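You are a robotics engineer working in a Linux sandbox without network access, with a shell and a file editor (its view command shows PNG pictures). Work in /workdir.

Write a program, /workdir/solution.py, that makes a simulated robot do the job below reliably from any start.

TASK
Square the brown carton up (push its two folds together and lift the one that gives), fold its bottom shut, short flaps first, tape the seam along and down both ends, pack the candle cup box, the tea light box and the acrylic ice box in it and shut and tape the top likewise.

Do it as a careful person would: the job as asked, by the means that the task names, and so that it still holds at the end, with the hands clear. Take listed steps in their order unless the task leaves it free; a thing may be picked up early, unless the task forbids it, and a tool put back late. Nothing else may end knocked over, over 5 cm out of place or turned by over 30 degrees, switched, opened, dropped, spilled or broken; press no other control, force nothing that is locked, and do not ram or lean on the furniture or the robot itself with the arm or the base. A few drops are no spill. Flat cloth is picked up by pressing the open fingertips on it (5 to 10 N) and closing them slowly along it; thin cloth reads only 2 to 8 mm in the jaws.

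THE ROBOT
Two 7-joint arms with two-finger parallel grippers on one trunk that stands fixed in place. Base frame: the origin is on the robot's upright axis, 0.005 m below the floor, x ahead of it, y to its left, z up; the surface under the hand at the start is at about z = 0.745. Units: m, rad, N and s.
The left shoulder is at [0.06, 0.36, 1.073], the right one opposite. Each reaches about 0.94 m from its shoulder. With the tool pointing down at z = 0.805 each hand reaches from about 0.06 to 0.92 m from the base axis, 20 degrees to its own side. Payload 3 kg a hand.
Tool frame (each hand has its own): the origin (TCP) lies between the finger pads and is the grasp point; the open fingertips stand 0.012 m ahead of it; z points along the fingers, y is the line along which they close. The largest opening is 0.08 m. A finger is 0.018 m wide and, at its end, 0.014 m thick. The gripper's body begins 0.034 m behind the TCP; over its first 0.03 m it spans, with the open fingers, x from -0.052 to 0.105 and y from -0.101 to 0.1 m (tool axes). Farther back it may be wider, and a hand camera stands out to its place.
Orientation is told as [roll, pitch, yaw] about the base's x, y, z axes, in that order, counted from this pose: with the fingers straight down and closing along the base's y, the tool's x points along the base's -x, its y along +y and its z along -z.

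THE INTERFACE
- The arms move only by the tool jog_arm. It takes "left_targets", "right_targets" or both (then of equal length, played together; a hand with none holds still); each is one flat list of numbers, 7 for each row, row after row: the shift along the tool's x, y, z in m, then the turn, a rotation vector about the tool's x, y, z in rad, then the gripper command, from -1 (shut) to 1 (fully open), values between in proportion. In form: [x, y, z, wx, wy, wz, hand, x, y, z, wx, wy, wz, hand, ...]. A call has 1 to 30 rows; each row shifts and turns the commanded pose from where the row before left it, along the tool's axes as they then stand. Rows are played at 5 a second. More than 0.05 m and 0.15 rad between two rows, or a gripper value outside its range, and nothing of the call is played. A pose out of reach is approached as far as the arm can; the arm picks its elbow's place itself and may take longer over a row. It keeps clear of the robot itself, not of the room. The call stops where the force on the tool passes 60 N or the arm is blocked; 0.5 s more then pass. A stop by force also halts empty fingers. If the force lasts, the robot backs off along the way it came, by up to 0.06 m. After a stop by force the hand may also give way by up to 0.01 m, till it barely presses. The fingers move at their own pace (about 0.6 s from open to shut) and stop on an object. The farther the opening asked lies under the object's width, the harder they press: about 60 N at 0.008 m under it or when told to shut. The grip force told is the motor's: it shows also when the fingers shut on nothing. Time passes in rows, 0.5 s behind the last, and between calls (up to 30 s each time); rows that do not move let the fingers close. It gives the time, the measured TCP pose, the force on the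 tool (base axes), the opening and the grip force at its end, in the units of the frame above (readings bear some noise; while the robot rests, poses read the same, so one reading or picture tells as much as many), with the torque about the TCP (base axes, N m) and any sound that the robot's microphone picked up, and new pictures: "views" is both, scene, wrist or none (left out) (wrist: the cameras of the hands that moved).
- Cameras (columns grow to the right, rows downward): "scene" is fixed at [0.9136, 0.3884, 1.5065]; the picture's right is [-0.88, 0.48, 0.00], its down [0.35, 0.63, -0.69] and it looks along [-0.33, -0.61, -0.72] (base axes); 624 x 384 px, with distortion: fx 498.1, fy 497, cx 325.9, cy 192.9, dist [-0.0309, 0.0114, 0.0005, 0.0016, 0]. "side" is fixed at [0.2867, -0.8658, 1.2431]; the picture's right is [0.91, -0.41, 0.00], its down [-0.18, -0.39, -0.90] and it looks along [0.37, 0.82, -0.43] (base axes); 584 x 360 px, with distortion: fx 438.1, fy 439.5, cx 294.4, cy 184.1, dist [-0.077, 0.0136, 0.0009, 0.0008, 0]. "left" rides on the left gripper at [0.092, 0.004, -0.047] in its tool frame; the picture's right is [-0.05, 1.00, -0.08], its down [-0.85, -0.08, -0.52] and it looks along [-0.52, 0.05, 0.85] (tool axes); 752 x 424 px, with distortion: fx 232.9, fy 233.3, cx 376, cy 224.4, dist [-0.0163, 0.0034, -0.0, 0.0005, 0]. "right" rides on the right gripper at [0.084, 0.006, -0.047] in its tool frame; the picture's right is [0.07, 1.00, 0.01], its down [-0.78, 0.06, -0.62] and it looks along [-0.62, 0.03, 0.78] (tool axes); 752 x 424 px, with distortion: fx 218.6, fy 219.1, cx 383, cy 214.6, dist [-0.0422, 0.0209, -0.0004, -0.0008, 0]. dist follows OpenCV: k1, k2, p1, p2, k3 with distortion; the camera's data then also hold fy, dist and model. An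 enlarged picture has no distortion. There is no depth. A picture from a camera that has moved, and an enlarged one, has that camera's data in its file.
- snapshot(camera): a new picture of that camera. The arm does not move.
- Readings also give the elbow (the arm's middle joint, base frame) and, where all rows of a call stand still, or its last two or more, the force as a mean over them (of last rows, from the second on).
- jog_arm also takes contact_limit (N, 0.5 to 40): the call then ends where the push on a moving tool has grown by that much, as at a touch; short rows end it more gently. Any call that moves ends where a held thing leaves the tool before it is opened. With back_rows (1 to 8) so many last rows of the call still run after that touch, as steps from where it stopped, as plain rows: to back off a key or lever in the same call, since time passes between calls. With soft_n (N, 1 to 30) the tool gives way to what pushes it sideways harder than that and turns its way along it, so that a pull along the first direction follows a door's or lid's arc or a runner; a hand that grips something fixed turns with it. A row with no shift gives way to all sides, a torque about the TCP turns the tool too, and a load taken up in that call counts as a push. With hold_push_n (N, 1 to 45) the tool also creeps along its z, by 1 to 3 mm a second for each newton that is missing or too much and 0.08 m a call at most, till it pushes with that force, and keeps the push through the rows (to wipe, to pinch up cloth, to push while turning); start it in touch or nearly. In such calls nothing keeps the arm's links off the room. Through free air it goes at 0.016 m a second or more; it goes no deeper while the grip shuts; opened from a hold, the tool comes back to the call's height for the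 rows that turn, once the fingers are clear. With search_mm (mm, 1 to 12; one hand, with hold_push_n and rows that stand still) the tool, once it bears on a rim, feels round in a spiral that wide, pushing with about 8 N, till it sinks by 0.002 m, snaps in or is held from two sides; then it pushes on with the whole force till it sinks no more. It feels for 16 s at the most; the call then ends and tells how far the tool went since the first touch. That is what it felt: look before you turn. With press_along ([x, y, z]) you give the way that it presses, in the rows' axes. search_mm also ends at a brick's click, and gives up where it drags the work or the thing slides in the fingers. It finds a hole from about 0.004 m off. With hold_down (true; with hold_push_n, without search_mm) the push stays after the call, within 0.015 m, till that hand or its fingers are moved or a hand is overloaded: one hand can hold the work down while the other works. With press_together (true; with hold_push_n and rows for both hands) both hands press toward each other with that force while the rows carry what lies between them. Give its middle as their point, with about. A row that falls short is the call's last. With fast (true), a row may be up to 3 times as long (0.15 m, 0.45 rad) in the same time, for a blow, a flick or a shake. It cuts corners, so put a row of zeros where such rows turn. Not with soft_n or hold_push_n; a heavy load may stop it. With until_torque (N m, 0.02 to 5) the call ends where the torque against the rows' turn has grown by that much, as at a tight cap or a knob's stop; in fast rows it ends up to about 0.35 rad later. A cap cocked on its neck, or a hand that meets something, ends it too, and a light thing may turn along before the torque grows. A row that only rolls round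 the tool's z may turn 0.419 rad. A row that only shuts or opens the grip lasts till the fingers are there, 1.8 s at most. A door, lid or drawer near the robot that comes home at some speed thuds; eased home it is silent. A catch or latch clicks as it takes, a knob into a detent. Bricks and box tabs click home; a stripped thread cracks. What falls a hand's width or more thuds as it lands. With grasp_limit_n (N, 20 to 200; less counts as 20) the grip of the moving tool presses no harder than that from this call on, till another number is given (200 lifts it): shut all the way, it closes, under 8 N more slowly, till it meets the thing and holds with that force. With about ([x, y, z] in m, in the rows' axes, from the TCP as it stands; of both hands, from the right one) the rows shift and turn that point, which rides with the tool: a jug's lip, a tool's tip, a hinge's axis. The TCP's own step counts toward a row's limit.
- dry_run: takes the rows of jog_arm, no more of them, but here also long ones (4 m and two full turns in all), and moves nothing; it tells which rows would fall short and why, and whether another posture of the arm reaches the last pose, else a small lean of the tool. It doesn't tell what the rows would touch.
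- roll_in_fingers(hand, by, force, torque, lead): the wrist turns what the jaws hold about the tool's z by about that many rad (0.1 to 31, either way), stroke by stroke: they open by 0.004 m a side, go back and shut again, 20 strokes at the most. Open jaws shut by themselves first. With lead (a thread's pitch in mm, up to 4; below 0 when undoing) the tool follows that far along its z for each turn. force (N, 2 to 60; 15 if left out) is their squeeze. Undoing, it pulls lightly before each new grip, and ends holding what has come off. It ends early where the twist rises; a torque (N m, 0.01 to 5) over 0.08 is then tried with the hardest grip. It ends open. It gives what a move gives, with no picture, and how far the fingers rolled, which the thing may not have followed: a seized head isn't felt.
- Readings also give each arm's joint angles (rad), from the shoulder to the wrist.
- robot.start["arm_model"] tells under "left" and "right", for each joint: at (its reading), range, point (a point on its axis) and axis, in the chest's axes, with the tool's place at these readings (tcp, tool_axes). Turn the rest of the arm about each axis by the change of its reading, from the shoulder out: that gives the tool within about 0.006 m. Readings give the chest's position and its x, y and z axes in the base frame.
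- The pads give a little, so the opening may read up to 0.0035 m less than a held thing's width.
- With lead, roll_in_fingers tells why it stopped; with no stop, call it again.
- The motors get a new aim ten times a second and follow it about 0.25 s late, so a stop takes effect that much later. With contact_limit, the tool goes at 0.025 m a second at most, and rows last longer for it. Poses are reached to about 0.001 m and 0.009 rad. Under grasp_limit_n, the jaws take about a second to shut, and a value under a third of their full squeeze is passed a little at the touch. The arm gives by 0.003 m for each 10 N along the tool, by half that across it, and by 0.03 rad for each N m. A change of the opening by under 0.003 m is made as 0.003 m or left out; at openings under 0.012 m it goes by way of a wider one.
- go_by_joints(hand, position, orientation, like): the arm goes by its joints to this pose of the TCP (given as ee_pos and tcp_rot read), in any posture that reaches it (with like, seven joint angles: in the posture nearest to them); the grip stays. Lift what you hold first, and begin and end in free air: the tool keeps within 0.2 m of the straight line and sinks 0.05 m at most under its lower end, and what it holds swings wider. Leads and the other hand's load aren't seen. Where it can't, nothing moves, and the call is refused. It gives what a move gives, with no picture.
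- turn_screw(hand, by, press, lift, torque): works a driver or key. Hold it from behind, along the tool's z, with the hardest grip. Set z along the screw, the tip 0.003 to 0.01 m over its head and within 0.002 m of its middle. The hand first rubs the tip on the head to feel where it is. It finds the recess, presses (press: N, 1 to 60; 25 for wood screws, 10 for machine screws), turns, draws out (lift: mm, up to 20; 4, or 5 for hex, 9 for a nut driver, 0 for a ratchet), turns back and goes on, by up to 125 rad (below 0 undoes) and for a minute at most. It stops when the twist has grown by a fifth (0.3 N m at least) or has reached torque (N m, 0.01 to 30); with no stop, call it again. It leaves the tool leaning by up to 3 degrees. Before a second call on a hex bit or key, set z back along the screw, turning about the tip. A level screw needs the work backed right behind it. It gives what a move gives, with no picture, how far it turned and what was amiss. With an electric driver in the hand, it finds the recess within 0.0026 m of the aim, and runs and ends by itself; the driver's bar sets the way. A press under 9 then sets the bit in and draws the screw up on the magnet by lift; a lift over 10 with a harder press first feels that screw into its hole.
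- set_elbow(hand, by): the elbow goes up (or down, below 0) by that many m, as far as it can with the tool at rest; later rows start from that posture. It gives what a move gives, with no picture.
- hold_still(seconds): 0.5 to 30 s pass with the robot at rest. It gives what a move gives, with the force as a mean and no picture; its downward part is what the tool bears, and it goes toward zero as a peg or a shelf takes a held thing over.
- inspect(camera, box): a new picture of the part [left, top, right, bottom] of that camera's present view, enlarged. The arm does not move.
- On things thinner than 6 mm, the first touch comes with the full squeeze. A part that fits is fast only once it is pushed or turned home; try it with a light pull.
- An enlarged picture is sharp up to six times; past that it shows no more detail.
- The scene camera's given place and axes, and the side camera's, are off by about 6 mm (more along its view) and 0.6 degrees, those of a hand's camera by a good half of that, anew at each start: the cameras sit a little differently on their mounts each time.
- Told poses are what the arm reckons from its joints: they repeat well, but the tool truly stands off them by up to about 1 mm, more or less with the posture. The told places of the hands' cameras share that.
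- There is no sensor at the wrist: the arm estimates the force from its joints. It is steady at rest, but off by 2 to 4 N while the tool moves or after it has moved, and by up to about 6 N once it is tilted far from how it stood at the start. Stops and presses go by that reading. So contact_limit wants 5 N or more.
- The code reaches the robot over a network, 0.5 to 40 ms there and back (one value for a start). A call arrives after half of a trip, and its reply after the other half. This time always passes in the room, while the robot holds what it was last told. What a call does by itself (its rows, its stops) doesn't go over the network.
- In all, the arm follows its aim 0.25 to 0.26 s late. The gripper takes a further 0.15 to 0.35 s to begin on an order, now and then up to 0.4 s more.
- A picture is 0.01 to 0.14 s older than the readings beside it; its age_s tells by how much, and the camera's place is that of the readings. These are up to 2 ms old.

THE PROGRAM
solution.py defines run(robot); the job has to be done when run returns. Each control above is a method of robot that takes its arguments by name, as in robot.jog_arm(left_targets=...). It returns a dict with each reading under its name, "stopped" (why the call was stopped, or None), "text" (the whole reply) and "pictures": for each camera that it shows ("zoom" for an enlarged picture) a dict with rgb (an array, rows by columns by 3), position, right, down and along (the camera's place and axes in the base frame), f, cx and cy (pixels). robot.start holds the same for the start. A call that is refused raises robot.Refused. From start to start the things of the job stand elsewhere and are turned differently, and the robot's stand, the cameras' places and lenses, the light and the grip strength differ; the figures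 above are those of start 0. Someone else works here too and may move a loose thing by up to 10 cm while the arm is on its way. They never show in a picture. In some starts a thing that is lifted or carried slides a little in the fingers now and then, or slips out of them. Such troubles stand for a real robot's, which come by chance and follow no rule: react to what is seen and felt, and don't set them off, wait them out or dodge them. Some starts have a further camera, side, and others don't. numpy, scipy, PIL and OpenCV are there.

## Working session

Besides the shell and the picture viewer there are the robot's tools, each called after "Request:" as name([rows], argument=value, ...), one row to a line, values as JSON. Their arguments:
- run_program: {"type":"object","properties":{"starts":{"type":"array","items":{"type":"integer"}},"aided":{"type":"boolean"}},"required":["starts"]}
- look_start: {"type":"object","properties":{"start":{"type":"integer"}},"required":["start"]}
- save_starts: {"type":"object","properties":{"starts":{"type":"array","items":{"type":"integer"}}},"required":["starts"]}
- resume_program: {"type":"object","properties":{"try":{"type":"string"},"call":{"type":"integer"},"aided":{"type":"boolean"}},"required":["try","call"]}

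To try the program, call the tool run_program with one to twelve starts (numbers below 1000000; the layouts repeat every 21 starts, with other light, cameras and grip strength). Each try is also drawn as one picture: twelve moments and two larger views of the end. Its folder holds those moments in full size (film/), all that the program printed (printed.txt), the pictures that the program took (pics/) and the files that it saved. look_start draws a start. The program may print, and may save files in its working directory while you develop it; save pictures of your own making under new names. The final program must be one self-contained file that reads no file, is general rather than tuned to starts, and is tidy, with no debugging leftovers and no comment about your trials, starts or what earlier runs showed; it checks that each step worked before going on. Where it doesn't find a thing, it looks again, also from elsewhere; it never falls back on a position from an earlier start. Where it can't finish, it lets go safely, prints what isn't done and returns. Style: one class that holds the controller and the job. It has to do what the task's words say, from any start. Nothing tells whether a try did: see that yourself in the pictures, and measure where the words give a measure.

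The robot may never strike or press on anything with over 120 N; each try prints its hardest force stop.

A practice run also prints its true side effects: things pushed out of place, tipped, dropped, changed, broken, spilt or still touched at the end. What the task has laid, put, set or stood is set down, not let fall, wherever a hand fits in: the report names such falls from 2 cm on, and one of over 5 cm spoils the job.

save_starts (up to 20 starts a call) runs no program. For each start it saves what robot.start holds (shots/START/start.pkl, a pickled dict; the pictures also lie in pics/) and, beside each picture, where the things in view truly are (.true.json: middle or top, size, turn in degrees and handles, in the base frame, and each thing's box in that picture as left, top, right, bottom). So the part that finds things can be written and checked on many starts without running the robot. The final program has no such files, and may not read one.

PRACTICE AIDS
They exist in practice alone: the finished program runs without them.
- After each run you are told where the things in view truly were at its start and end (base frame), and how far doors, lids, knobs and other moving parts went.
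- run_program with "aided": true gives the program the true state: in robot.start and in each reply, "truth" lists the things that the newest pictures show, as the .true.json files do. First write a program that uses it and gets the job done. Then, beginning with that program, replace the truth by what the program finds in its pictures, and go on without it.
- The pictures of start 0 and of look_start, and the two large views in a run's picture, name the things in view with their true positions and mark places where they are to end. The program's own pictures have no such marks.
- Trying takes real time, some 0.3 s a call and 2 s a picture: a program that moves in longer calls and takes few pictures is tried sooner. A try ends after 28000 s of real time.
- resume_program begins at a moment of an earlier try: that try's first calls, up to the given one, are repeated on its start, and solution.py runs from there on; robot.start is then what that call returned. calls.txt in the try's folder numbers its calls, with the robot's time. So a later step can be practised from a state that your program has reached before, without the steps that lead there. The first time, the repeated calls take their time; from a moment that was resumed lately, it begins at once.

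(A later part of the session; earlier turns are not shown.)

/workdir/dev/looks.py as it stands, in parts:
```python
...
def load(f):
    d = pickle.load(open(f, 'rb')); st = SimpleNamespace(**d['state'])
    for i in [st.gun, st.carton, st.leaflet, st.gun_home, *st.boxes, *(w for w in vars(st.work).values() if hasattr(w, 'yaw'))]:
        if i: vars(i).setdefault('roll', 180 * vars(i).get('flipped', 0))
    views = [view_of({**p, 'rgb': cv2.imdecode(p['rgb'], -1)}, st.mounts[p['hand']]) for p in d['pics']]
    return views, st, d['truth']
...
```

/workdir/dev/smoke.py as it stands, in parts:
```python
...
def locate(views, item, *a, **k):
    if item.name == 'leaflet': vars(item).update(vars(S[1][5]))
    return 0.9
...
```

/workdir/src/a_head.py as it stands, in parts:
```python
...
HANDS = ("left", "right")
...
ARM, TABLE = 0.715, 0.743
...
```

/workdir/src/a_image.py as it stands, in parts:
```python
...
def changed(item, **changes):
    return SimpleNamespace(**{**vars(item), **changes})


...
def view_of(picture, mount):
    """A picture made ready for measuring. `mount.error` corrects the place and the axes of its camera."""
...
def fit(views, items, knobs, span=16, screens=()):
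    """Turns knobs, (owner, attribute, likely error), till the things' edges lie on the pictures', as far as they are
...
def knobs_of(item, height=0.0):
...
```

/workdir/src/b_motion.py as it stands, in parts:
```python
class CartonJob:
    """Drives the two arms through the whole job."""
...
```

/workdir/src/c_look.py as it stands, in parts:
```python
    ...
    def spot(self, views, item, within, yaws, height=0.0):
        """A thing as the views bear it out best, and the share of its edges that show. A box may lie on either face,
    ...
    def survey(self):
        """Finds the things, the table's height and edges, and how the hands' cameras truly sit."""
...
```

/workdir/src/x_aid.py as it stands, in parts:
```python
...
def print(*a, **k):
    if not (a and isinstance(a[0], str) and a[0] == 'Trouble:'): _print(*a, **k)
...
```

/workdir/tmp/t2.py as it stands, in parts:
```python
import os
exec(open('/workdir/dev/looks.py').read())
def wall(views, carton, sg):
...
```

View /workdir/tmp/a.png

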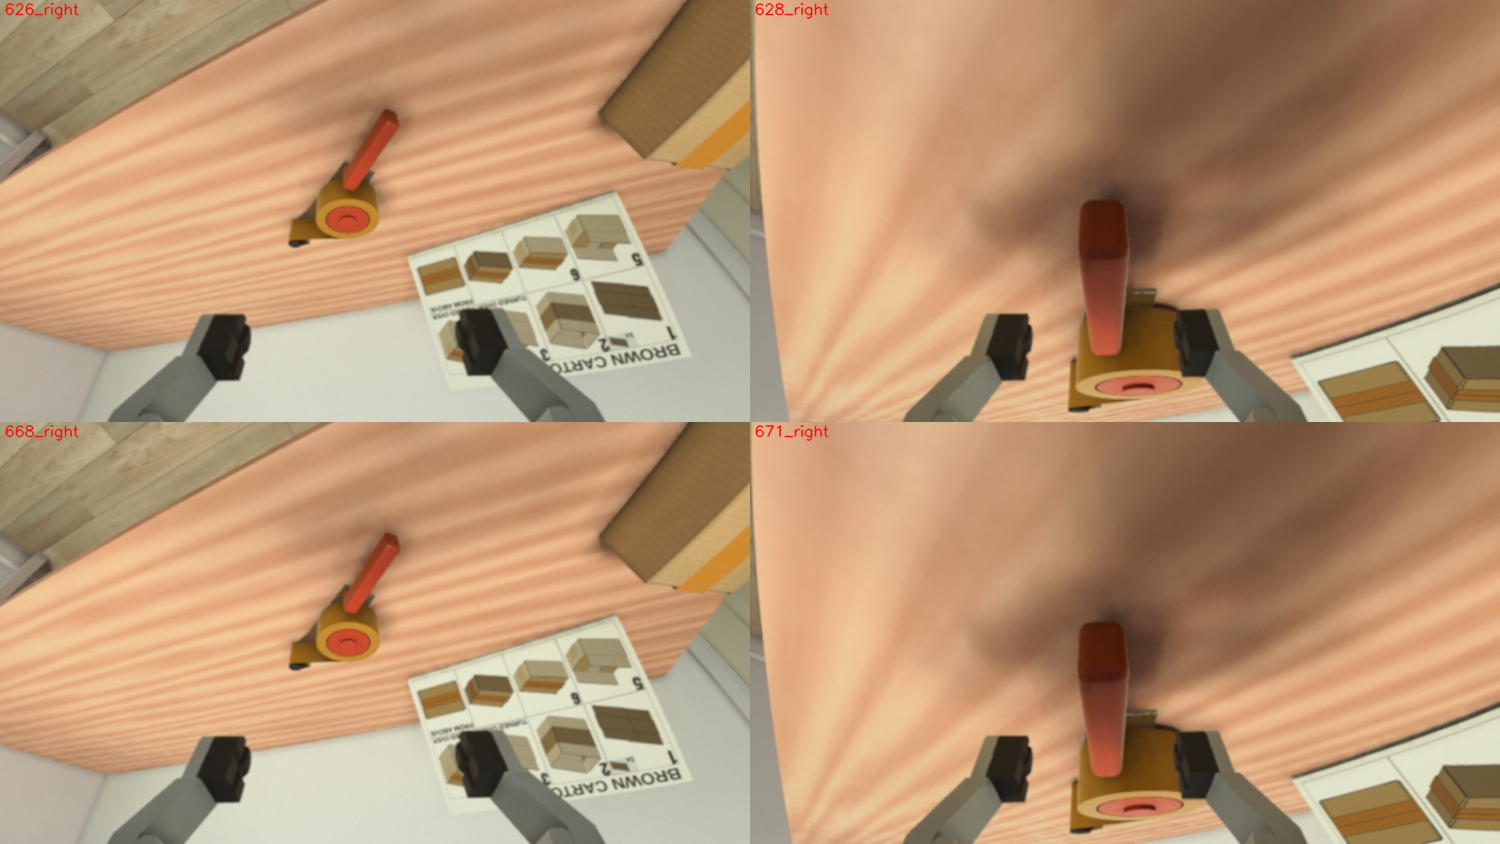

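```bash
cd /workdir && cat dev/looks.py; cat runs/139_start188/pics/671_right.json; ls runs/139_start188/pics/*.png | head -12 | xargs -n1 basename | tr '\n' ' '; cat src/a_head.py; cat src/a_poses.py
```

```text
import glob, pickle, sys, re
src = ''.join(open(f).read() for f in sorted(glob.glob('/workdir/src/[a-x]_*.py')))
exec(compile(src, 'all', 'exec'))
def load(f):
    d = pickle.load(open(f, 'rb')); st = SimpleNamespace(**d['state'])
    for i in [st.gun, st.carton, st.leaflet, st.gun_home, *st.boxes, *(w for w in vars(st.work).values() if hasattr(w, 'yaw'))]:
        if i: vars(i).setdefault('roll', 180 * vars(i).get('flipped', 0))
    views = [view_of({**p, 'rgb': cv2.imdecode(p['rgb'], -1)}, st.mounts[p['hand']]) for p in d['pics']]
    return views, st, d['truth']
def tagged(pattern, tag):
    for log in sorted(glob.glob('/workdir/runs/%s/log.txt' % pattern)):
        for l in open(log):
            m = re.match(r'(\d+) %s' % tag, l)
            if m:
                f = log.replace('log.txt', 'look_%s.pkl' % m.group(1))
                if os.path.exists(f): yield f, l
def true_folds(c, truth):
    out = np.full(4, np.nan)
    for k, v in truth.items():
        if 'flap' in k and v['centre'][2] > c.middle[2]:
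            w = k.split()[2]; wall = truth.get('brown carton' if w == 'front' else 'brown carton %s wall' % w) or v
            d = np.array(wall['centre']) - c.middle
            a, b = np.linalg.solve(np.array([heading(c.yaw), heading(c.yaw + c.angle)])[:, :2].T, d[:2])
            out[(1 if b > 0 else 3) if w in ('front', 'back') else (0 if a > 0 else 2)] = v['now']
    return out
{"position": [0.6197, -0.3678, 0.8584], "right": [0.3314, 0.9433, 0.02], "down": [0.6306, -0.2373, 0.739], "along": [0.7018, -0.2323, -0.6734], "f": 287.9, "cx": 354.1, "cy": 214.2, "fy": 288.2, "dist": [-0.0284, -0.0035, 0.0006, -0.0007, 0], "model": "radial", "age_s": 0.127}000_left.png 000_right.png 000_scene.png 000_side.png 002_left.png 002_right.png 005_left.png 005_right.png 008_left.png 008_right.png 010_left.png 010_right.png """Erects a flat carton, tapes its bottom, packs three boxes into it and tapes its top."""
import re
from contextlib import suppress
from itertools import islice, product
from types import SimpleNamespace

import cv2
import numpy as np
from scipy.optimize import minimize
from scipy.spatial.transform import Rotation

X, Y, UP = np.eye(3)
DOWN = np.diag([-1.0, 1.0, -1.0])
NOWHERE = np.zeros((0, 3))
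HANDS = ("left", "right")
SIDE = {"left": 1.0, "right": -1.0}
OTHER = {"left": "right", "right": "left"}
OPEN, SHUT, LEAST_STEP = 1.0, -1.0, 0.003
ARM, TABLE = 0.715, 0.743
ATTEMPTS, MOST_CALLS = 10, 30
REST = [0.0, -0.3, 0.0, 2.4, 0.0, 1.0, 0.0]
# Where the left hand looks round from: x, y, z, turn inward and tilt. The right hand mirrors it.
SURVEY = ((0.48, 0.2, 1.16, 0, -12), (0.72, 0.25, 1.1, 0, 0), (0.6, 0.17, 1.13, 85, -8), (0.6, 0.14, 1.13, 165, -15))

# The carton, in metres: wall lengths, hinge heights over its middle, flaps.
LENGTH, WIDTH, BOARD = 0.19, 0.135, 0.0035
LONG_HINGE, SHORT_HINGE, FLAP = 0.0503, 0.046, 0.0675
TO_FLAP_TIPS, TO_SHUT_FACE = 0.119, 0.0538
FLAT = 2.0
# Opening it: the angle between its walls, how far the hands press past the folds, and the lean of each hand.
OPENING = ((FLAT, -0.02, 10, 20), (FLAT, 0, 10, 20), (FLAT, 0.018, 10, 20), (6, 0.018, 10, 20), (15, 0.012, 10, 20),
           (30, 0.007, 10, 20), (45, 0.005, 12, 25), (60, 0.001, 25, 30), (72, 0.001, 31, 30), (83, 0.001, 31, 30))
# Pushing a flap: its fold, how far from its hinge it is touched, and the hand's lean.
# The pads meet the flap squarely as long as they can: slanted, they slip, and the light carton slides away.
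PUSHING = ((-62, 0.05, 62), (-25, 0.044, 84), (0, 0.044, 84), (15, 0.043, 74), (30, 0.043, 62), (45, 0.0385, 57),
           (60, 0.03, 57), (90, 0.027, 57), (105, 0.024, 57), (130, 0.021, 55))
# Bending flaps outward and easing them back: their splay, and how far the carton is lifted by them.
SPLAYING = ((45, 0), (60, 0.01), (75, 0.03), (90, 0.05), (107, 0.08), (90, 0.06), (70, 0.03), (55, 0.01), (55, 0.001))
# Rolling the tape on: places along the seam, and the slope of the gun there.
SEAM = ((0.08, 10), (0.055, 10), (0.025, 10), (-0.005, 10), (-0.025, -5), (-0.045, -18), (-0.065, -32), (-0.085, -45))
# The roller's outermost places: along the seam, over the carton's middle, and the slope of the gun.
TAPE_CORNERS = ((0.14, 0.1, 10), (0.14, 0.007, 10), (-0.085, 0.062, -45), (-0.12, 0.064, -65), (-0.11, 0.005, -65))

BOXES = {
    "candle cup box": (0.115, 0.052, 0.042),
    "tea light box": (0.12, 0.042, 0.038),
    "acrylic ice box": (0.075, 0.05, 0.04),
}
# Where each goes, along the carton from its middle and over the table, and the roll and the pitch of the hand that
# sets it there: rolled, the hand dips deeper into the opening.
PACKING = {
    "candle cup box": (0.0365, 0.042, 15, 12),
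    "tea light box": (-0.0365, 0.043, -15, 12),
    "acrylic ice box": (0.025, 0.0705, 0, 0),
}
# The leans along a box with which a hand may grip it, and the angles by which the gun may droop in the fingers.
PITCHES, DROOPS = (0, -22, 22), (0, 7, 14, 21)

# Colours, as Lab's a and b over its lightness.
TINTS = {"candle cup box": (0.0, 0.0), "tea light box": (-0.26, -0.14), "acrylic ice box": (0.33, -0.39),
         "tape gun": (0.68, 0.47), "leaflet": (0.0, 0.05)}
CELL = 0.003
SETTING, SQUEEZE, HANDLE = 7, 0.005, 0.022
HOLDING_FORCE, ROLLING_FORCE = 20, 8

# Points over a hand's body, camera and neck in the tool frame, and over the end of a forearm from the wrist's joint.
HAND = np.array([*product((-0.045, 0.03), (-0.101, -0.05, 0, 0.05, 0.101), (-0.034, -0.07, -0.11)),
                 *product((0.074, 0.111), (-0.022, 0.022), (-0.05, -0.086)),
                 *((*rim, z) for rim in ((0.06, 0), (0, 0.06), (-0.06, 0), (0, -0.06))
                   for z in (-0.16, -0.2, -0.24, -0.29))])
FOREARM = np.array([*product((0.04, -0.05, -0.14), (-0.045, 0.04, 0.125), (-0.04, 0.04))])
# The camera and the edges of a fingertip in the tool frame; three places on the tape gun, from where it is gripped.
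CAMERA = np.array([0.088, 0.0, -0.047])
FINGERTIP = np.array([[0.0065, 0, 0.012], [-0.0065, 0, 0.012], [0.009, 0, 0.0095], [-0.009, 0, 0.0095]])
ROLL_TOP = np.array([0.074, 0.0275, 0.0245])
ROLLER = np.array([0.1807, -0.0327, 0.0])
SIDE_PLATE = np.array([0.14, -0.01, -0.029])
# The corners of the gun's side plate. The ways in which it may rest after a fall: its roll, its pitch and its height.
PLATE = np.array([(x, y, -0.029) for x, y in ((0, -0.015), (0, 0.041), (0.103, 0.041), (0.182, -0.028),
                                              (0.175, -0.038), (0.13, -0.027))])
GUN_RESTS = ((0, 0, 0.029), (180, 0, 0.029), (-90, -21, 0.05), (90, -7, 0.024))


def require(condition, complaint):
    if not condition:
        raise RuntimeError(complaint)


def first(entry):
    return entry[0]


# ---------------------------------------------------------------------- geometry

def length(v):
    return np.linalg.norm(v, axis=-1)


def unit(v):
    return v / length(v)[..., None]


def cos(degrees):
    return np.cos(np.radians(degrees))


def sin(degrees):
    return np.sin(np.radians(degrees))


def wrap(degrees, period=360):
    return (degrees + period / 2) % period - period / 2


def heading(degrees):
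    return np.array([cos(degrees), sin(degrees), 0.0])


def bearing(v):
    return np.degrees(np.arctan2(v @ Y, v @ X))


def turn(axis, degrees):
    return Rotation.from_rotvec(np.radians(degrees) * np.asarray(axis, float)).as_matrix()


def frame(z, x):
    """The axes whose z is given and whose x lies nearest to the given one."""
    z = unit(z)
    x = unit(x - z * (x @ z))
    return np.column_stack([x, np.cross(z, x), z])


def slant(out, degrees):
    """The upright, leant toward `out`."""
    return UP * cos(degrees) + out * sin(degrees)


def lean(out, degrees):
    """A tool that points down, its wrist and its camera leant toward `out`."""
    return frame(-slant(out, degrees), slant(out, degrees + 90))


def touching(point, normal, axes):
    """The tool position at which the fingertips touch a plane at `point`."""
    tip = axes[:, 2] * 0.012
    return point - tip + normal * (tip @ normal - min(FINGERTIP @ axes.T @ normal))


def jaws(opening):
    return float(np.clip(opening / 0.04 - 1, -1, 1))


def back_from(pose, distance):
    return (pose[0] - pose[1][:, 2] * distance, *pose[1:])


def raised(pose, height):
    return (pose[0] + UP * height, *pose[1:])


def alike(pose, other):
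    return length(pose[0] - other[0]) < 0.02 and Rotation.from_matrix(pose[1].T @ other[1]).magnitude() < 0.15


# ---------------------------------------------------------------------- the arms

def shoulder(hand):
    return np.array([0.06, 0.36 * SIDE[hand], 1.073])


def nearer_hands(item):
    return sorted(HANDS, key=lambda hand: length(shoulder(hand) - item.middle))


def wrist(hand, position, axes):
    """Where the wrist's joint stands from the shoulder."""
    flange = position - axes[:, 2] * 0.21 - shoulder(hand)
    return flange - 0.088 * unit(flange - axes[:, 2] * (flange @ axes[:, 2:]))


def middle_roll(hand, position):
    return bearing(position - shoulder(hand)) - 45 * SIDE[hand]


def roll_of(hand, position, axes):
    """By how many degrees the tool is rolled from the middle of the wrist's range."""
    return wrap(bearing(np.cross(axes[:, 1], UP) - axes[:, 0]) - middle_roll(hand, position))


def swing_and_roll(hand, position, axes, before):
    """Splits an orientation into a tilt and a roll that stays in the wrist's range, or close to the roll before."""
    normal = np.cross(-UP, axes[:, 2])
    tilt = normal / max(np.linalg.norm(normal), 1e-9) * np.arccos(np.clip(-axes[2, 2], -1, 1))
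    roll = np.radians(middle_roll(hand, position) + roll_of(hand, position, axes))
    step = wrap(roll - before, 2 * np.pi)
    return np.r_[tilt, before + step if abs(step) < 0.4 else roll]


def forearm(joint):
    """The direction of the forearm that brings the wrist's joint to its place."""
    reach = length(joint)[..., None]
    slope = np.arcsin(joint[..., 2:] / reach) - np.arccos(np.minimum((reach + 0.0476 / reach) / 0.786, 1)) - 0.21
    return unit(joint * [1, 1, 0]) * np.cos(slope) + UP * np.sin(slope)


def strain(hand, position, axes):
    """How near a pose comes to the other hand's home or to an end of the reach, the wrist's bend or its roll.
    At the end it is 1."""
    joint = wrist(hand, position, axes)
    reach, sideways = length(joint) / ARM, unit(np.cross(UP, joint))
    bend = np.cross(forearm(joint), sideways) @ axes[:, 2] - (sideways @ axes[:, 2]) ** 2
    roll = abs(roll_of(hand, position, axes)) / (190 + 32 * axes[2, 2])
    across = 0.73 - SIDE[hand] * (position - axes[:, 2] * 0.1) @ Y
    return np.max([across, reach, 1.24 - reach, 0.78 + 0.4 * bend, 0.7 + 0.3 * roll], axis=0)


def arm_points(hand, position, axes, grip=OPEN):
    """Points over the outside of a hand and its forearm, the twelve of the fingers first."""
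    fingers = [(x, side * (0.02 * (grip + 1) + y), z) for side in (-1, 1) for x in (-0.009, 0.009)
               for y, z in ((0, 0.012), (0.014, 0.012), (0.02, -0.012))]
    joint = wrist(hand, position, axes)
    ahead = forearm(joint)
    hinge = unit(np.cross(ahead, axes[:, 2]))
    strut = (shoulder(hand) + joint)[..., None, :] + FOREARM @ np.stack([ahead, hinge, np.cross(ahead, hinge)], axis=-2)
    return np.concatenate([position[..., None, :] + np.r_[fingers, HAND] @ axes.T, strut], axis=-2)


# ---------------------------------------------------------------------- poses of the hands

def opening(carton, angle, press, prop_lean, lift_lean):
    """Both hands at the folds of the lying carton: one props the fold on the table, the other lifts the one
    that gives."""
    along, edge = heading(carton.yaw), FINGERTIP[3]
    prop, lifter = HANDS if along[1] < 0 else HANDS[::-1]
    low = carton.middle - along * LENGTH / 2
    high = carton.middle + along * LENGTH / 2 + slant(along, 90 - angle) * WIDTH
    prop_axes, lift_axes = lean(-along, prop_lean), lean(along, lift_lean)
    height = 0.0155 * sin(prop_lean) + 0.0025 * cos(prop_lean) + 0.0004 - BOARD
    steep = angle > 50
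    inward = press / 2 + steep * (height * cos(angle) - BOARD) / sin(angle)
    return {prop: (low + UP * height + along * inward - prop_axes @ edge, prop_axes, jaws(0.04)),
            lifter: (high - unit(high - low) * press / 2 + steep * (UP * 0.003 - along * 0.002) - lift_axes @ edge,
                     lift_axes, jaws(0.04))}


def raising(carton, away=0.0):
    """The ways, (hand, pose), to take the bottom flap of the lying carton's uppermost wall, or to stand `away`
    from it."""
    along, bottom = heading(carton.yaw), heading(carton.yaw - 90)
    hinge = carton.middle + slant(along, 90 - carton.angle) * WIDTH + bottom * (LONG_HINGE + away)
    return [(hand, (*on_flap(hinge - slant(bottom, 45) * 0.014, bottom, along * along[1] * SIDE[hand], 45), OPEN))
            for hand in HANDS]


def dangling(pose, carton, goal, height):
    """Where a hand's pose on that flap comes to when the carton hangs so high over a goal."""
    out, camera = heading(goal.yaw + 90), turn(UP, goal.yaw - carton.yaw) @ pose[1][:, 0]
    return hinge_of(goal, out) + UP * (0.054 + height), frame(-slant(out, 5 + 83 * height), camera)


def sides(carton, long):
    """The outward direction of the long or the short wall that faces each hand."""
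    out = heading(carton.yaw + 90 + (0 if long else carton.angle))
    toward = out if long else heading(carton.yaw)
    return {hand: out * np.copysign(SIDE[hand], (out @ toward) * toward[1] * SIDE[hand]) for hand in HANDS}


def hinge_of(carton, out):
    """The middle of the upper hinge of the wall that faces `out`."""
    along, across = heading(carton.yaw), heading(carton.yaw + carton.angle)
    if abs(out @ along) < 0.1:
        return carton.middle + across * np.sign(out @ across) * WIDTH / 2 + UP * LONG_HINGE
    return carton.middle + along * np.sign(out @ along) * LENGTH / 2 + UP * SHORT_HINGE


def held_flaps(carton, long):
    """For each hand its flap: the hinge, the outward direction and the side of the hand's camera."""
    return {hand: (hinge_of(carton, out), out, np.cross(UP, out) * SIDE[hand])
            for hand, out in sides(carton, long).items()}


def on_flap(hinge, out, camera, splay, tilt=None):
    """A hand that holds a flap which is splayed outward by so many degrees."""
    return hinge + slant(out, splay) * 0.05, frame(-slant(out, splay if tilt is None else tilt), camera)


def bending(flaps, splay, lift):
    return {hand: raised(on_flap(*flap, splay), lift) for hand, flap in flaps.items()}


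def flap_index(carton, out):
    return int(np.argmax([heading(carton.yaw + side + wall) @ out
                          for side in (-90, 90) for wall in (carton.angle, 180)]))


def near_flap(carton):
    """The outward direction of the open flap that faces the robot, or else the left."""
    outs = [out for long in (False, True) for out in sides(carton, long).values()]
    return min(outs, key=lambda out: out @ [1, -0.5, 0] + (carton.folds[flap_index(carton, out)] > 20))


def far_side(carton):
    """The outward direction of the long wall that faces away from the robot."""
    return heading(wrap(carton.yaw + 90, 180))


def swivelling(carton, goal, by):
    """The carton's near flap at steps along a turn and a slide to a goal."""
    out, flaps = near_flap(carton), []
    for step in between(carton, changed(carton, middle=goal, yaw=carton.yaw + by)):
        turned = turn(UP, step.yaw - carton.yaw) @ out
        flaps.append((hinge_of(step, turned), turned, np.cross(turned, UP)))
    return flaps


def on_face(carton, out, fold, radius, axes):
    """A hand whose fingertips touch the outside of a flap that is folded inward by so many degrees."""
    normal = slant(out, 90 - fold)
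    return touching(hinge_of(carton, out) + slant(out, -fold) * radius + normal * BOARD, normal, axes), axes, jaws(0.07)


def pushing(carton, outs, fold, away=0.0):
    """Hands that push their flaps in from the side, or stand `away` from them."""
    folds, radii, leans = np.transpose(PUSHING)
    return {hand: back_from(on_face(carton, out, fold, np.interp(fold, folds, radii),
                                    lean(out, np.interp(fold, folds, leans))), away)
            for hand, out in outs.items()}


def pressing(carton, out):
    """The poses through which a hand presses a half folded long flap home from above."""
    return [on_face(carton, out, fold, 0.046, frame(-slant(out, 18), -out)) for fold in (35, 52, 67, 84, 100)]


def bracing(carton, hand):
    """The poses through which a hand presses its half folded long flap home with one finger, till the other one
    stands against the wall below."""
    hinge, out, camera = held_flaps(carton, True)[hand]
    axes, gap = frame(-slant(out, 35), camera), 0.057
    edge = axes[:, 2] * 0.012 + slant(out, -55) * gap / 2
    return [(hinge + slant(out, -fold) * 0.0445 + slant(out, 90 - fold) * BOARD - edge, axes, jaws(gap))
            for fold in (35, 52, 67, 84, 98)]


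def trapping(carton, fold, height, away=0.0):
    """The left hand on the side edge of the far long flap, or `away` from it; the right one's open fingertips so high
    over both short flaps."""
    out, side = far_side(carton), np.cross(UP, far_side(carton))
    flap = slant(out, -fold)
    edge = hinge_of(carton, out) + flap * 0.061 + side * (LENGTH / 2 - 0.013)
    return {"left": back_from((edge, frame(-side - flap * 0.15, -flap)), away),
            "right": (carton.middle - out * 0.03 + UP * (SHORT_HINGE + BOARD + 0.012 + height), frame(-UP, -out), OPEN)}


def clasping(carton, lift, turned, squeeze):
    """Both hands with their fingertips on the long walls of the carton, which is lifted and turned end over end."""
    outs, poses = sides(carton, True), {}
    for hand, out in outs.items():
        axes = turn(outs["left"], turned) @ lean(out, 77 + 26 * turned / 180)
        spot = carton.middle + UP * (lift - 0.009) + out * (WIDTH / 2 + BOARD - squeeze)
        poses[hand] = touching(spot, out, axes), axes, OPEN
    return poses


def shifting(carton):
    """The hands that take a standing carton along: one at an open flap if there is one, or else both at its walls."""
    if min(carton.folds) < 20:
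        return {"left": on_flap(*swivelling(carton, carton.middle, 0)[0], 20)}
    return clasping(carton, 0.02, 2 * carton.lower_fold, -0.03)


def seam(carton):
    """The direction of the seam, away from the robot."""
    return heading(wrap(carton.yaw, 180))


def rolling(carton, along, up, slope):
    """The tape gun with its roller at a place of the carton's section along the seam."""
    ahead = seam(carton)
    axes = frame(np.cross(ahead, UP), -slant(ahead, slope))
    return changed(thing("tape gun", carton.middle + ahead * along + UP * up - axes @ ROLLER), frame=axes)


def grips(item, pitches):
    """The ways, (hand, pose), to grip the tape gun by its handle or a box across its width. Where any grip will do,
    a gun that points toward the robot is gripped the other way round."""
    along = heading(item.yaw)
    if item.name == "tape gun":
        position = item.middle + UP * 0.001 - along * 0.02 * bool(item.roll)
        averted = pitches == PITCHES and abs(roll_of("right", position, frame(-UP, -along))) > 140
        return [("right", (position, frame(-UP, along if averted else -along), jaws(0.055)))]
    _, width, height = item.size
    poses = [(item.middle + UP * (height / 2 - 0.015) + slant(way, pitch) * 0.012, frame(-slant(way, pitch), -way),
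              jaws(width + 0.016)) for way in (along, -along) for pitch in pitches]
    return [(hand, pose) for pose in poses for hand in HANDS]


def on_roll(gun, short, tilt, gap):
    """The way to set the edge of the right hand's far pad on the gun's roll, so far short of its middle."""
    roll = gun.middle + axes_of(gun) @ (ROLL_TOP * [1, 1, cos(gun.roll)])
    out = unit((roll - shoulder("right")) * [1, 1, 0])
    axes = frame(-slant(out, -tilt), np.cross(out, UP))
    return "right", (roll - out * short - axes @ [0, -gap / 2, 0.012], axes, jaws(gap))


def tipping(gun, table):
    """The ways, (hand, poses), to take an upright gun by the rim of its roll and lean it toward its side plate."""
    along, axes = heading(gun.yaw), axes_of(gun)
    foot = np.r_[(gun.middle + axes @ (ROLL_TOP * [1, 1, -1]))[:2], table]
    holds = [(UP * 0.058 + slant(out, tilt) * 0.042 + axes[:, 2] * ROLL_TOP[2], lean(out, tilt))
             for tilt in (0, -25, 25) for out in (-along, along)]
    spins = [turn(along, -gun.roll * share) for share in np.linspace(0, 0.45, 6)]
    return [(hand, [(foot + spin @ rim, spin @ tool) for spin in spins]) for rim, tool in holds for hand in HANDS]


def presses(item):
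    """The ways, (hand, pose), to set fingertips on a thing's top. On the tape gun they reach as far as they can."""
    if item.name == "tape gun":
        ways = [on_roll(item, short, tilt, 0.05) for short in (0.022, 0.028, 0.034, 0.04) for tilt in (33, 38)]
        return [min(ways, key=lambda way: max(strain("right", *way[1][:2]), 0.992))]
    if item.name == "carton":
        spot, grip = item.middle + heading(item.yaw) * LENGTH / 2 + UP * 0.008, OPEN
        leans = product(range(0, 360, 45), (0, -18, 18))
    else:
        spot, grip = item.middle + UP * item.size[2] / 2, jaws(item.size[0] - 0.045)
        leans = product((90, 270), (0, -35, 35))
    tools = [lean(heading(item.yaw + yaw), tilt) for yaw, tilt in leans]
    return [(hand, (touching(spot, UP, axes), axes, grip)) for axes in tools for hand in HANDS]


def leading(hand, poses):
    """How far the fingertips go ahead of the wrist's joint on their way through the poses."""
    steps = np.diff([*map(first, poses)], axis=0)
    return max((pose[0] - shoulder(hand) - wrist(hand, *pose[:2])) @ step / (length(step) + 0.001)
               for pose, step in zip(poses, steps))


def tows(item):
    """The ways, (hand, pose), to grip a thing from afar: by an end, or the tape gun between its roll and the boss
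    on its hub."""
    if item.name == "carton":
        return []
    if item.name in BOXES:
        return [(hand, (position - unit(axes[:, 2] * [1, 1, 0]) * (item.size[0] / 2 - 0.022), axes, grip))
                for hand, (position, axes, grip) in grips(item, (-22, 22, 35))]
    back = -heading(item.yaw)
    ways = [("right", (item.middle + back * 0.095 + UP * 0.001, lean(back, tilt), jaws(0.055)))
            for tilt in (0, 12, 24, 32)]
    return ways + [on_roll(item, 0.0535 - 0.08 * cos(tilt), tilt, 0.08) for tilt in (14, 23) if not item.roll]


def carried(pose, item, goal):
    """Where a hand's pose on a thing comes to when the thing is brought to a goal."""
    spin = axes_of(goal) @ axes_of(item).T
    return (goal.middle + spin @ (pose[0] - item.middle), spin @ pose[1], *pose[2:])


def room(hand, pose, blocks):
    """How much a pose has to spare, in the arm's reach and round the hand."""
    return np.minimum(ARM * (1 - strain(hand, *pose[:2])), clearance(arm_points(hand, *pose), blocks))


def toil(hand, pose, blocks):
    """Ranks poses: by their strain, unless they lack reach or room."""
    effort = max(strain(hand, *pose[:2]), 0.88)
    return effort ** 8 + 1000 * max(effort - 0.985, 0) - 200 * min(room(hand, pose, blocks), 0.005)


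def most_room(ways, shifts, blocks):
    """The room that the best of the ways has, for each shift of these."""
    return np.max([room(hand, (pose[0] + shifts, *pose[1:]), blocks) for hand, pose in ways], axis=0)


def reach_to_spare(stages, shifts):
    """How much reach the arms have to spare through all stages, for each shift of these."""
    return ARM * (1 - np.max([strain(hand, pose[0] + shifts, pose[1])
                              for stage in stages for hand, pose in stage.items()], axis=0))


def taken_up(stages, items):
    """Points, about a centimetre apart, over the hands at all stages and over the things."""
    points = np.concatenate([arm_points(hand, *pose) for stage in stages for hand, pose in stage.items()]
                            + [*map(outline, items)])
    return points[np.unique(np.round(points / 0.01), axis=0, return_index=True)[1]]


def leaving_room(options, count):
    """Of the options, (effort, thing at a place), the one that is easiest together with so many more apart from it."""
    options = sorted(options, key=first)[::len(options) // 700 + 1]
    efforts, rims = np.array([effort for effort, _ in options]), np.array([outline(item) for _, item in options])
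    apart = free = np.array([clearance(rims, blocks_of([item])) > 0.042 for _, item in options])
    total = 1.01 * efforts
    for _ in range(count):
        further = np.where(free, efforts, 9)
        total, free = total + further.min(axis=1), free & apart[further.argmin(axis=1)]
    return options[total.argmin()][1]


def risk(*margins):
    """Grows steeply as any of the margins shrinks, and passes 1 before one is used up."""
    return sum(np.exp(-margin / 0.012) for margin in margins)
```

```bash
cd /workdir && cat > tmp/r188.py <<'E'
exec(open('/workdir/dev/looks.py').read())
import json
D='/workdir/runs/139_start188/pics/'
def pic(n,h):
    p={k:(np.array(v) if isinstance(v,list) else v) for k,v in json.load(open(D+'%03d_%s.json'%(n,h))).items()}
    p['rgb']=cv2.imread(D+'%03d_%s.png'%(n,h))[...,::-1]; return p
s=CartonJob.__new__(CartonJob)
s.mounts={h:SimpleNamespace(error=np.zeros(6)) for h in HANDS}
s.table,s.table_edges=TABLE,[]; s.carton=s.gun=s.leaflet=None; s.boxes=[]; s.work=s.gun_home=s.load=s.slipped=s.roller=None; s.holding_down=s.squared=s.strip_cut=False
s.log=lambda *a:None
s.look_round=lambda o:[view_of(pic(n,h),s.mounts[h]) for n in (2,5,8,10) for h in HANDS]
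s.touch_table=lambda t:s.table
s.survey(); print(s.table,s.gun_home,s.mounts)
pickle.dump({k:v for k,v in vars(s).items() if not callable(v)},open('/workdir/tmp/s188.pkl','wb'))
s.squared=True
for a,b in ((570,572),(574,576),(584,586),(626,628),(668,671)):
    v=[view_of(pic(a,'right'),s.mounts['right'])]
    item,sup=s.spot(v,s.gun,0.22,s.gun.yaw+np.arange(-90,90,3)); vars(s.gun).update(vars(item))
    v=[view_of(pic(b,'right'),s.mounts['right'])]
    there,el=changed(item),changed(item)
    su=fit(v,[there],knobs_of(there)); g=locate(v,el,0.12,item.yaw+np.arange(-30,31,3))
    print(a,item.middle,round(item.yaw,1),round(sup,2),'| there',(there.middle-item.middle)*1000,round(there.yaw-item.yaw,1),round(su,2),'| else',(el.middle-item.middle)*1000,round(el.yaw-item.yaw,1),round(g,2))
E
time python3 tmp/r188.py
```

```text
0.7450366959302569 namespace(name='tape gun', middle=array([ 0.927 , -0.5116,  0.774 ]), yaw=np.float64(-18.27059136815762), pitch=0.0, roll=0, frame=array([[1., 0., 0.],
       [0., 1., 0.],
       [0., 0., 1.]])) {'left': namespace(error=array([ 0.0019, -0.0018, -0.0004, -0.0041, -0.0001, -0.0074])), 'right': namespace(error=array([0.0001, 0.0004, 0.0004, 0.0052, 0.0005, 0.0005]))}
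570 [ 0.7809 -0.291   0.774 ] -61.4 0.28 | there [-3.9421 -4.0982  0.    ] -5.5 0.2 | else [ 84.78   -73.9699   0.    ] -19.6 0.36
574 [ 0.82   -0.4345  0.774 ] -18.0 0.84 | there [12.9216 -4.438   0.    ] -0.9 0.55 | else [12.8851 -4.4293  0.    ] -0.9 0.55
584 [ 0.8194 -0.4342  0.774 ] -18.1 0.84 | there [12.1061 -3.6111  0.    ] 0.1 0.53 | else [13.8133 -4.9079  0.    ] -0.7 0.55
626 [ 0.8194 -0.4342  0.774 ] -18.1 0.83 | there [14.2072 -5.3457  0.    ] -0.8 0.54 | else [14.0449 -5.3119  0.    ] -0.8 0.55
668 [ 0.8194 -0.4342  0.774 ] -18.1 0.84 | there [14.1138 -5.1972  0.    ] -0.8 0.54 | else [14.1629 -5.324   0.    ] -0.9 0.55
real	0m24.063s
user	0m24.086s
sys	0m0.276s
```

```bash
cd /workdir && for s in 194 197; do echo == $s; cat runs/139_start$s/printed.txt; grep -v -E 'jog_arm$|go_by_joints$|hold_still$' runs/139_start$s/calls.txt | head; sed -n 1,70p runs/139_start$s/calls.txt | awk '{printf "%s:%.1f ", $1, $2-p; p=$2}'; echo; ls runs/139_start$s/pics/*.png | head -40 | xargs -n1 basename | tr '\n' ' '; done; grep -l 'its limit' runs/13[5-8]*/log.txt; grep -h -B3 -A1 'its limit' runs/13[5-8]*/log.txt | cut -c1-220
```

```text
== 194
Trouble: stopped in row 7 (right hand): the force on the tool passed its limit at 60 N (the readings are from after the stop); the commanded pose is now the measured one
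The carton is packed, shut and taped.
1:1.8 2:1.1 3:2.7 4:1.9 5:3.1 6:1.2 7:3.0 8:1.1 9:5.8 10:21.6 11:3.2 12:0.9 13:4.7 14:13.5 15:1.1 16:5.9 17:3.2 18:1.1 19:2.7 20:2.6 21:1.3 22:1.3 23:3.1 24:1.2 25:1.1 26:1.9 27:1.5 28:1.4 29:0.7 30:3.8 31:1.1 32:5.2 33:3.3 34:1.1 35:2.8 36:2.9 37:1.3 38:1.3 39:3.5 40:1.2 41:1.1 42:1.9 43:1.5 44:1.4 45:0.7 46:4.2 47:2.5 48:1.1 49:7.5 50:3.5 51:1.2 52:2.7 53:2.9 54:1.3 55:1.4 56:2.5 57:1.1 58:1.2 59:1.9 60:1.3 61:1.3 62:0.9 63:4.9 64:1.1 65:4.8 66:4.9 67:4.5 68:1.2 69:1.6 70:1.5 
000_left.png 000_right.png 000_scene.png 000_side.png 002_left.png 002_right.png 005_left.png 005_right.png 008_left.png 008_right.png 010_left.png 010_right.png 022_left.png 026_left.png 034_left.png 043_left.png 047_left.png 055_left.png 065_left.png 069_left.png 076_left.png 084_left.png 084_right.png 090_right.png 097_left.png 097_right.png 100_left.png 100_right.png 113_left.png 113_right.png 117_right.png 119_right.png 127_right.png 130_left.png 130_right.png 134_left.png 144_left.png 144_right.png 147_left.png 147_right.png == 197
Trouble: the carton does not stay square
Trouble: stopped in row 2 (right hand): the force on the tool passed its limit at 60 N (the readings are from after the stop); the commanded pose is now the measured one
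Trouble: stopped in row 5 (right hand): the force on the tool passed its limit at 60 N (the readings are from after the stop); the commanded pose is now the measured one
The carton is packed, shut and taped.
1:1.6 2:1.1 3:2.7 4:1.8 5:3.0 6:1.2 7:3.1 8:1.2 9:5.8 10:22.2 11:3.2 12:0.9 13:5.4 14:14.0 15:1.1 16:7.4 17:1.1 18:4.9 19:1.1 20:2.7 21:2.8 22:1.3 23:1.3 24:5.6 25:1.1 26:1.2 27:1.9 28:1.3 29:1.3 30:0.7 31:6.0 32:1.2 33:8.9 34:2.2 35:1.1 36:6.5 37:0.8 38:1.1 39:2.7 40:2.5 41:1.3 42:1.4 43:4.9 44:1.1 45:1.2 46:1.9 47:1.5 48:1.3 49:0.9 50:4.8 51:1.1 52:5.4 53:5.3 54:1.1 55:1.7 56:1.6 57:5.7 58:1.2 59:4.3 60:1.1 61:5.7 62:1.1 63:1.8 64:1.1 65:1.5 66:1.4 67:1.3 68:5.7 69:7.6 70:4.7 
000_left.png 000_right.png 000_scene.png 000_side.png 002_left.png 002_right.png 005_left.png 005_right.png 007_left.png 007_right.png 010_left.png 010_right.png 021_right.png 027_left.png 035_left.png 044_left.png 052_right.png 060_right.png 068_left.png 068_right.png 072_right.png 080_left.png 080_right.png 082_left.png 082_right.png 095_left.png 095_right.png 100_right.png 102_right.png 109_right.png 112_right.png 119_right.png 121_right.png 129_right.png 134_left.png 134_right.png 138_left.png 149_left.png 149_right.png 152_left.png runs/135_start156/log.txt
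runs/138_start180/log.txt
RESULT acrylic ice box 35 1 left [3. 1. 0.] 1 (0.075, 0.05, 0.04) [3.6 1.  8.2]
123 found: acrylic ice box at [ 0.609 -0.003  0.755] 115.6 support 0.85
  [126] ['stopped in row 6 (right hand']
  [127] ['stopped in row 3 (right hand): the force on the tool passed its limit at 60 N (the readings are from after the stop); the commanded pose is now the measured one']
131 found: acrylic ice box at [ 0.611 -0.002  0.755] 117.1 support 0.83
--
515 found: tape gun at [ 0.778 -0.525  0.773] 67.6 support 0.83
517 approach: tape gun at [ 0.778 -0.525  0.773] 67.6 | there at [ 0.777 -0.524  0.773] 66.8 | gain 0.00 support 0.68
519 towing: 0.0708 9.0 [0.0002 0.0006 0.0016] L[-0.4  1.8 -0.1] R[-1.9  0.4  8. ] | 
  [520] ['stopped in row 10 (right hand): the force on the tool passed its limit at 60 N (the readings are from after the stop); the commanded pose is now the measured on']
522 slid: 0.013 L[0.3 1.7 0.1] R[ 2.   0.  -0.4] | 
```

```bash
cd /workdir && cat dev/mk.sh dev/final.sh dev/sub.py; for s in 194 197; do ls runs/139_start$s/pics/*.png | tail -16 | xargs -n1 basename | tr '\n' ' '; tail -70 runs/139_start$s/calls.txt | awk '{printf "%s:%.1f ", $1, $2-p; p=$2}'; echo; done; grep -h towing runs/13[0-8]*/log.txt | wc -l
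```

```text
#!/bin/bash
# usage: mk.sh test.py [run call]
cd /workdir; cat src/[a-w]_*.py src/x_aid.py "$1" > solution.py
if [ -n "$2" ]; then python3 -c "
import sys,zlib,base64,glob
f=glob.glob('runs/$2/**/state_$3.pkl',recursive=True)[0]
print('BASE=$3;STATE=%r'%base64.b64encode(zlib.compress(open(f,'rb').read())))" >> solution.py; else echo "BASE=0;STATE=None" >> solution.py; fi
python3 -m py_compile solution.py
#!/bin/bash
cd /workdir; python3 - <<'P'
import glob, re
s = ''.join(open(f).read() for f in sorted(glob.glob('src/[a-w]_*.py')))
s = re.sub(r'^ *self\.log\(.*\n', '', s, flags=re.M)
s = re.sub(r'\n+(class |# ------)', r'\n\n\n\1', s)
s = re.sub(r'\n+(    # ------)', r'\n\n\1', s)
open('solution.py', 'w').write(s.rstrip() + '\n\n\ndef run(robot):\n    CartonJob(robot).run()\n')
P
python3 -m py_compile solution.py; wc solution.py
def sub(f,*pairs):
    f='/workdir/'+(f if '/' in f else 'src/%s.py'%f); s=open(f).read()
    if isinstance(pairs[0],str): pairs=[pairs]
    for a,b in pairs:
        assert a in s,(f,a); s=s.replace(a,b)
    open(f,'w').write(s)
def cut(f,a,b,new):
    f='/workdir/'+(f if '/' in f else 'src/%s.py'%f); s=open(f).read(); i=s.index(a); k=s.index(b,i) if b else len(s)
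    open(f,'w').write(s[:i]+new+s[k:])
487_right.png 494_left.png 496_left.png 541_right.png 548_left.png 548_right.png 551_left.png 553_left.png 556_right.png 558_right.png 568_left.png 568_right.png 571_right.png 573_right.png 580_right.png 582_right.png 458:1240.1 459:1.7 460:1.8 461:1.1 462:3.5 463:3.3 464:2.7 465:2.8 466:2.7 467:3.1 468:1.9 469:1.1 470:1.0 471:6.5 472:0.9 473:1.1 474:1.1 475:1.2 476:1.3 477:1.3 478:1.1 479:2.1 480:1.8 481:1.3 482:4.1 483:2.7 484:6.6 485:2.5 486:1.1 487:1.2 488:2.0 489:1.3 490:1.3 491:0.7 492:4.2 493:1.1 494:4.3 495:5.1 496:1.1 497:6.6 498:1.1 499:4.0 500:2.3 501:1.1 502:4.9 503:1.1 504:2.8 505:2.5 506:1.3 507:1.7 508:1.6 509:0.9 510:4.9 511:3.4 512:1.1 513:4.3 514:2.7 515:1.2 516:4.8 517:1.1 518:2.8 519:2.3 520:1.7 521:1.5 522:1.1 523:4.3 524:1.2 525:1.6 526:1.1 527:3.6 
634_left.png 634_right.png 637_right.png 639_right.png 649_left.png 649_right.png 652_right.png 654_right.png 662_right.png 664_right.png 666_right.png 673_right.png 675_right.png 677_right.png 684_right.png 686_right.png 560:1545.7 561:5.1 562:1.2 563:6.5 564:1.2 565:3.9 566:2.3 567:1.2 568:5.0 569:1.1 570:2.8 571:2.6 572:1.1 573:1.0 574:1.5 575:0.9 576:5.2 577:3.3 578:1.1 579:4.6 580:2.8 581:1.1 582:5.0 583:1.2 584:2.9 585:2.6 586:1.8 587:1.5 588:1.5 589:0.9 590:4.9 591:3.4 592:1.1 593:4.6 594:2.7 595:1.1 596:4.8 597:1.1 598:2.9 599:2.5 600:1.6 601:0.7 602:1.5 603:1.2 604:4.1 605:1.1 606:2.0 607:1.1 608:5.1 609:1.1 610:2.8 611:2.4 612:2.1 613:1.5 614:1.2 615:4.3 616:1.1 617:1.6 618:1.2 619:5.4 620:1.1 621:1.6 622:1.6 623:2.7 624:1.1 625:4.6 626:1.1 627:2.0 628:1.2 629:3.7 
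29
```

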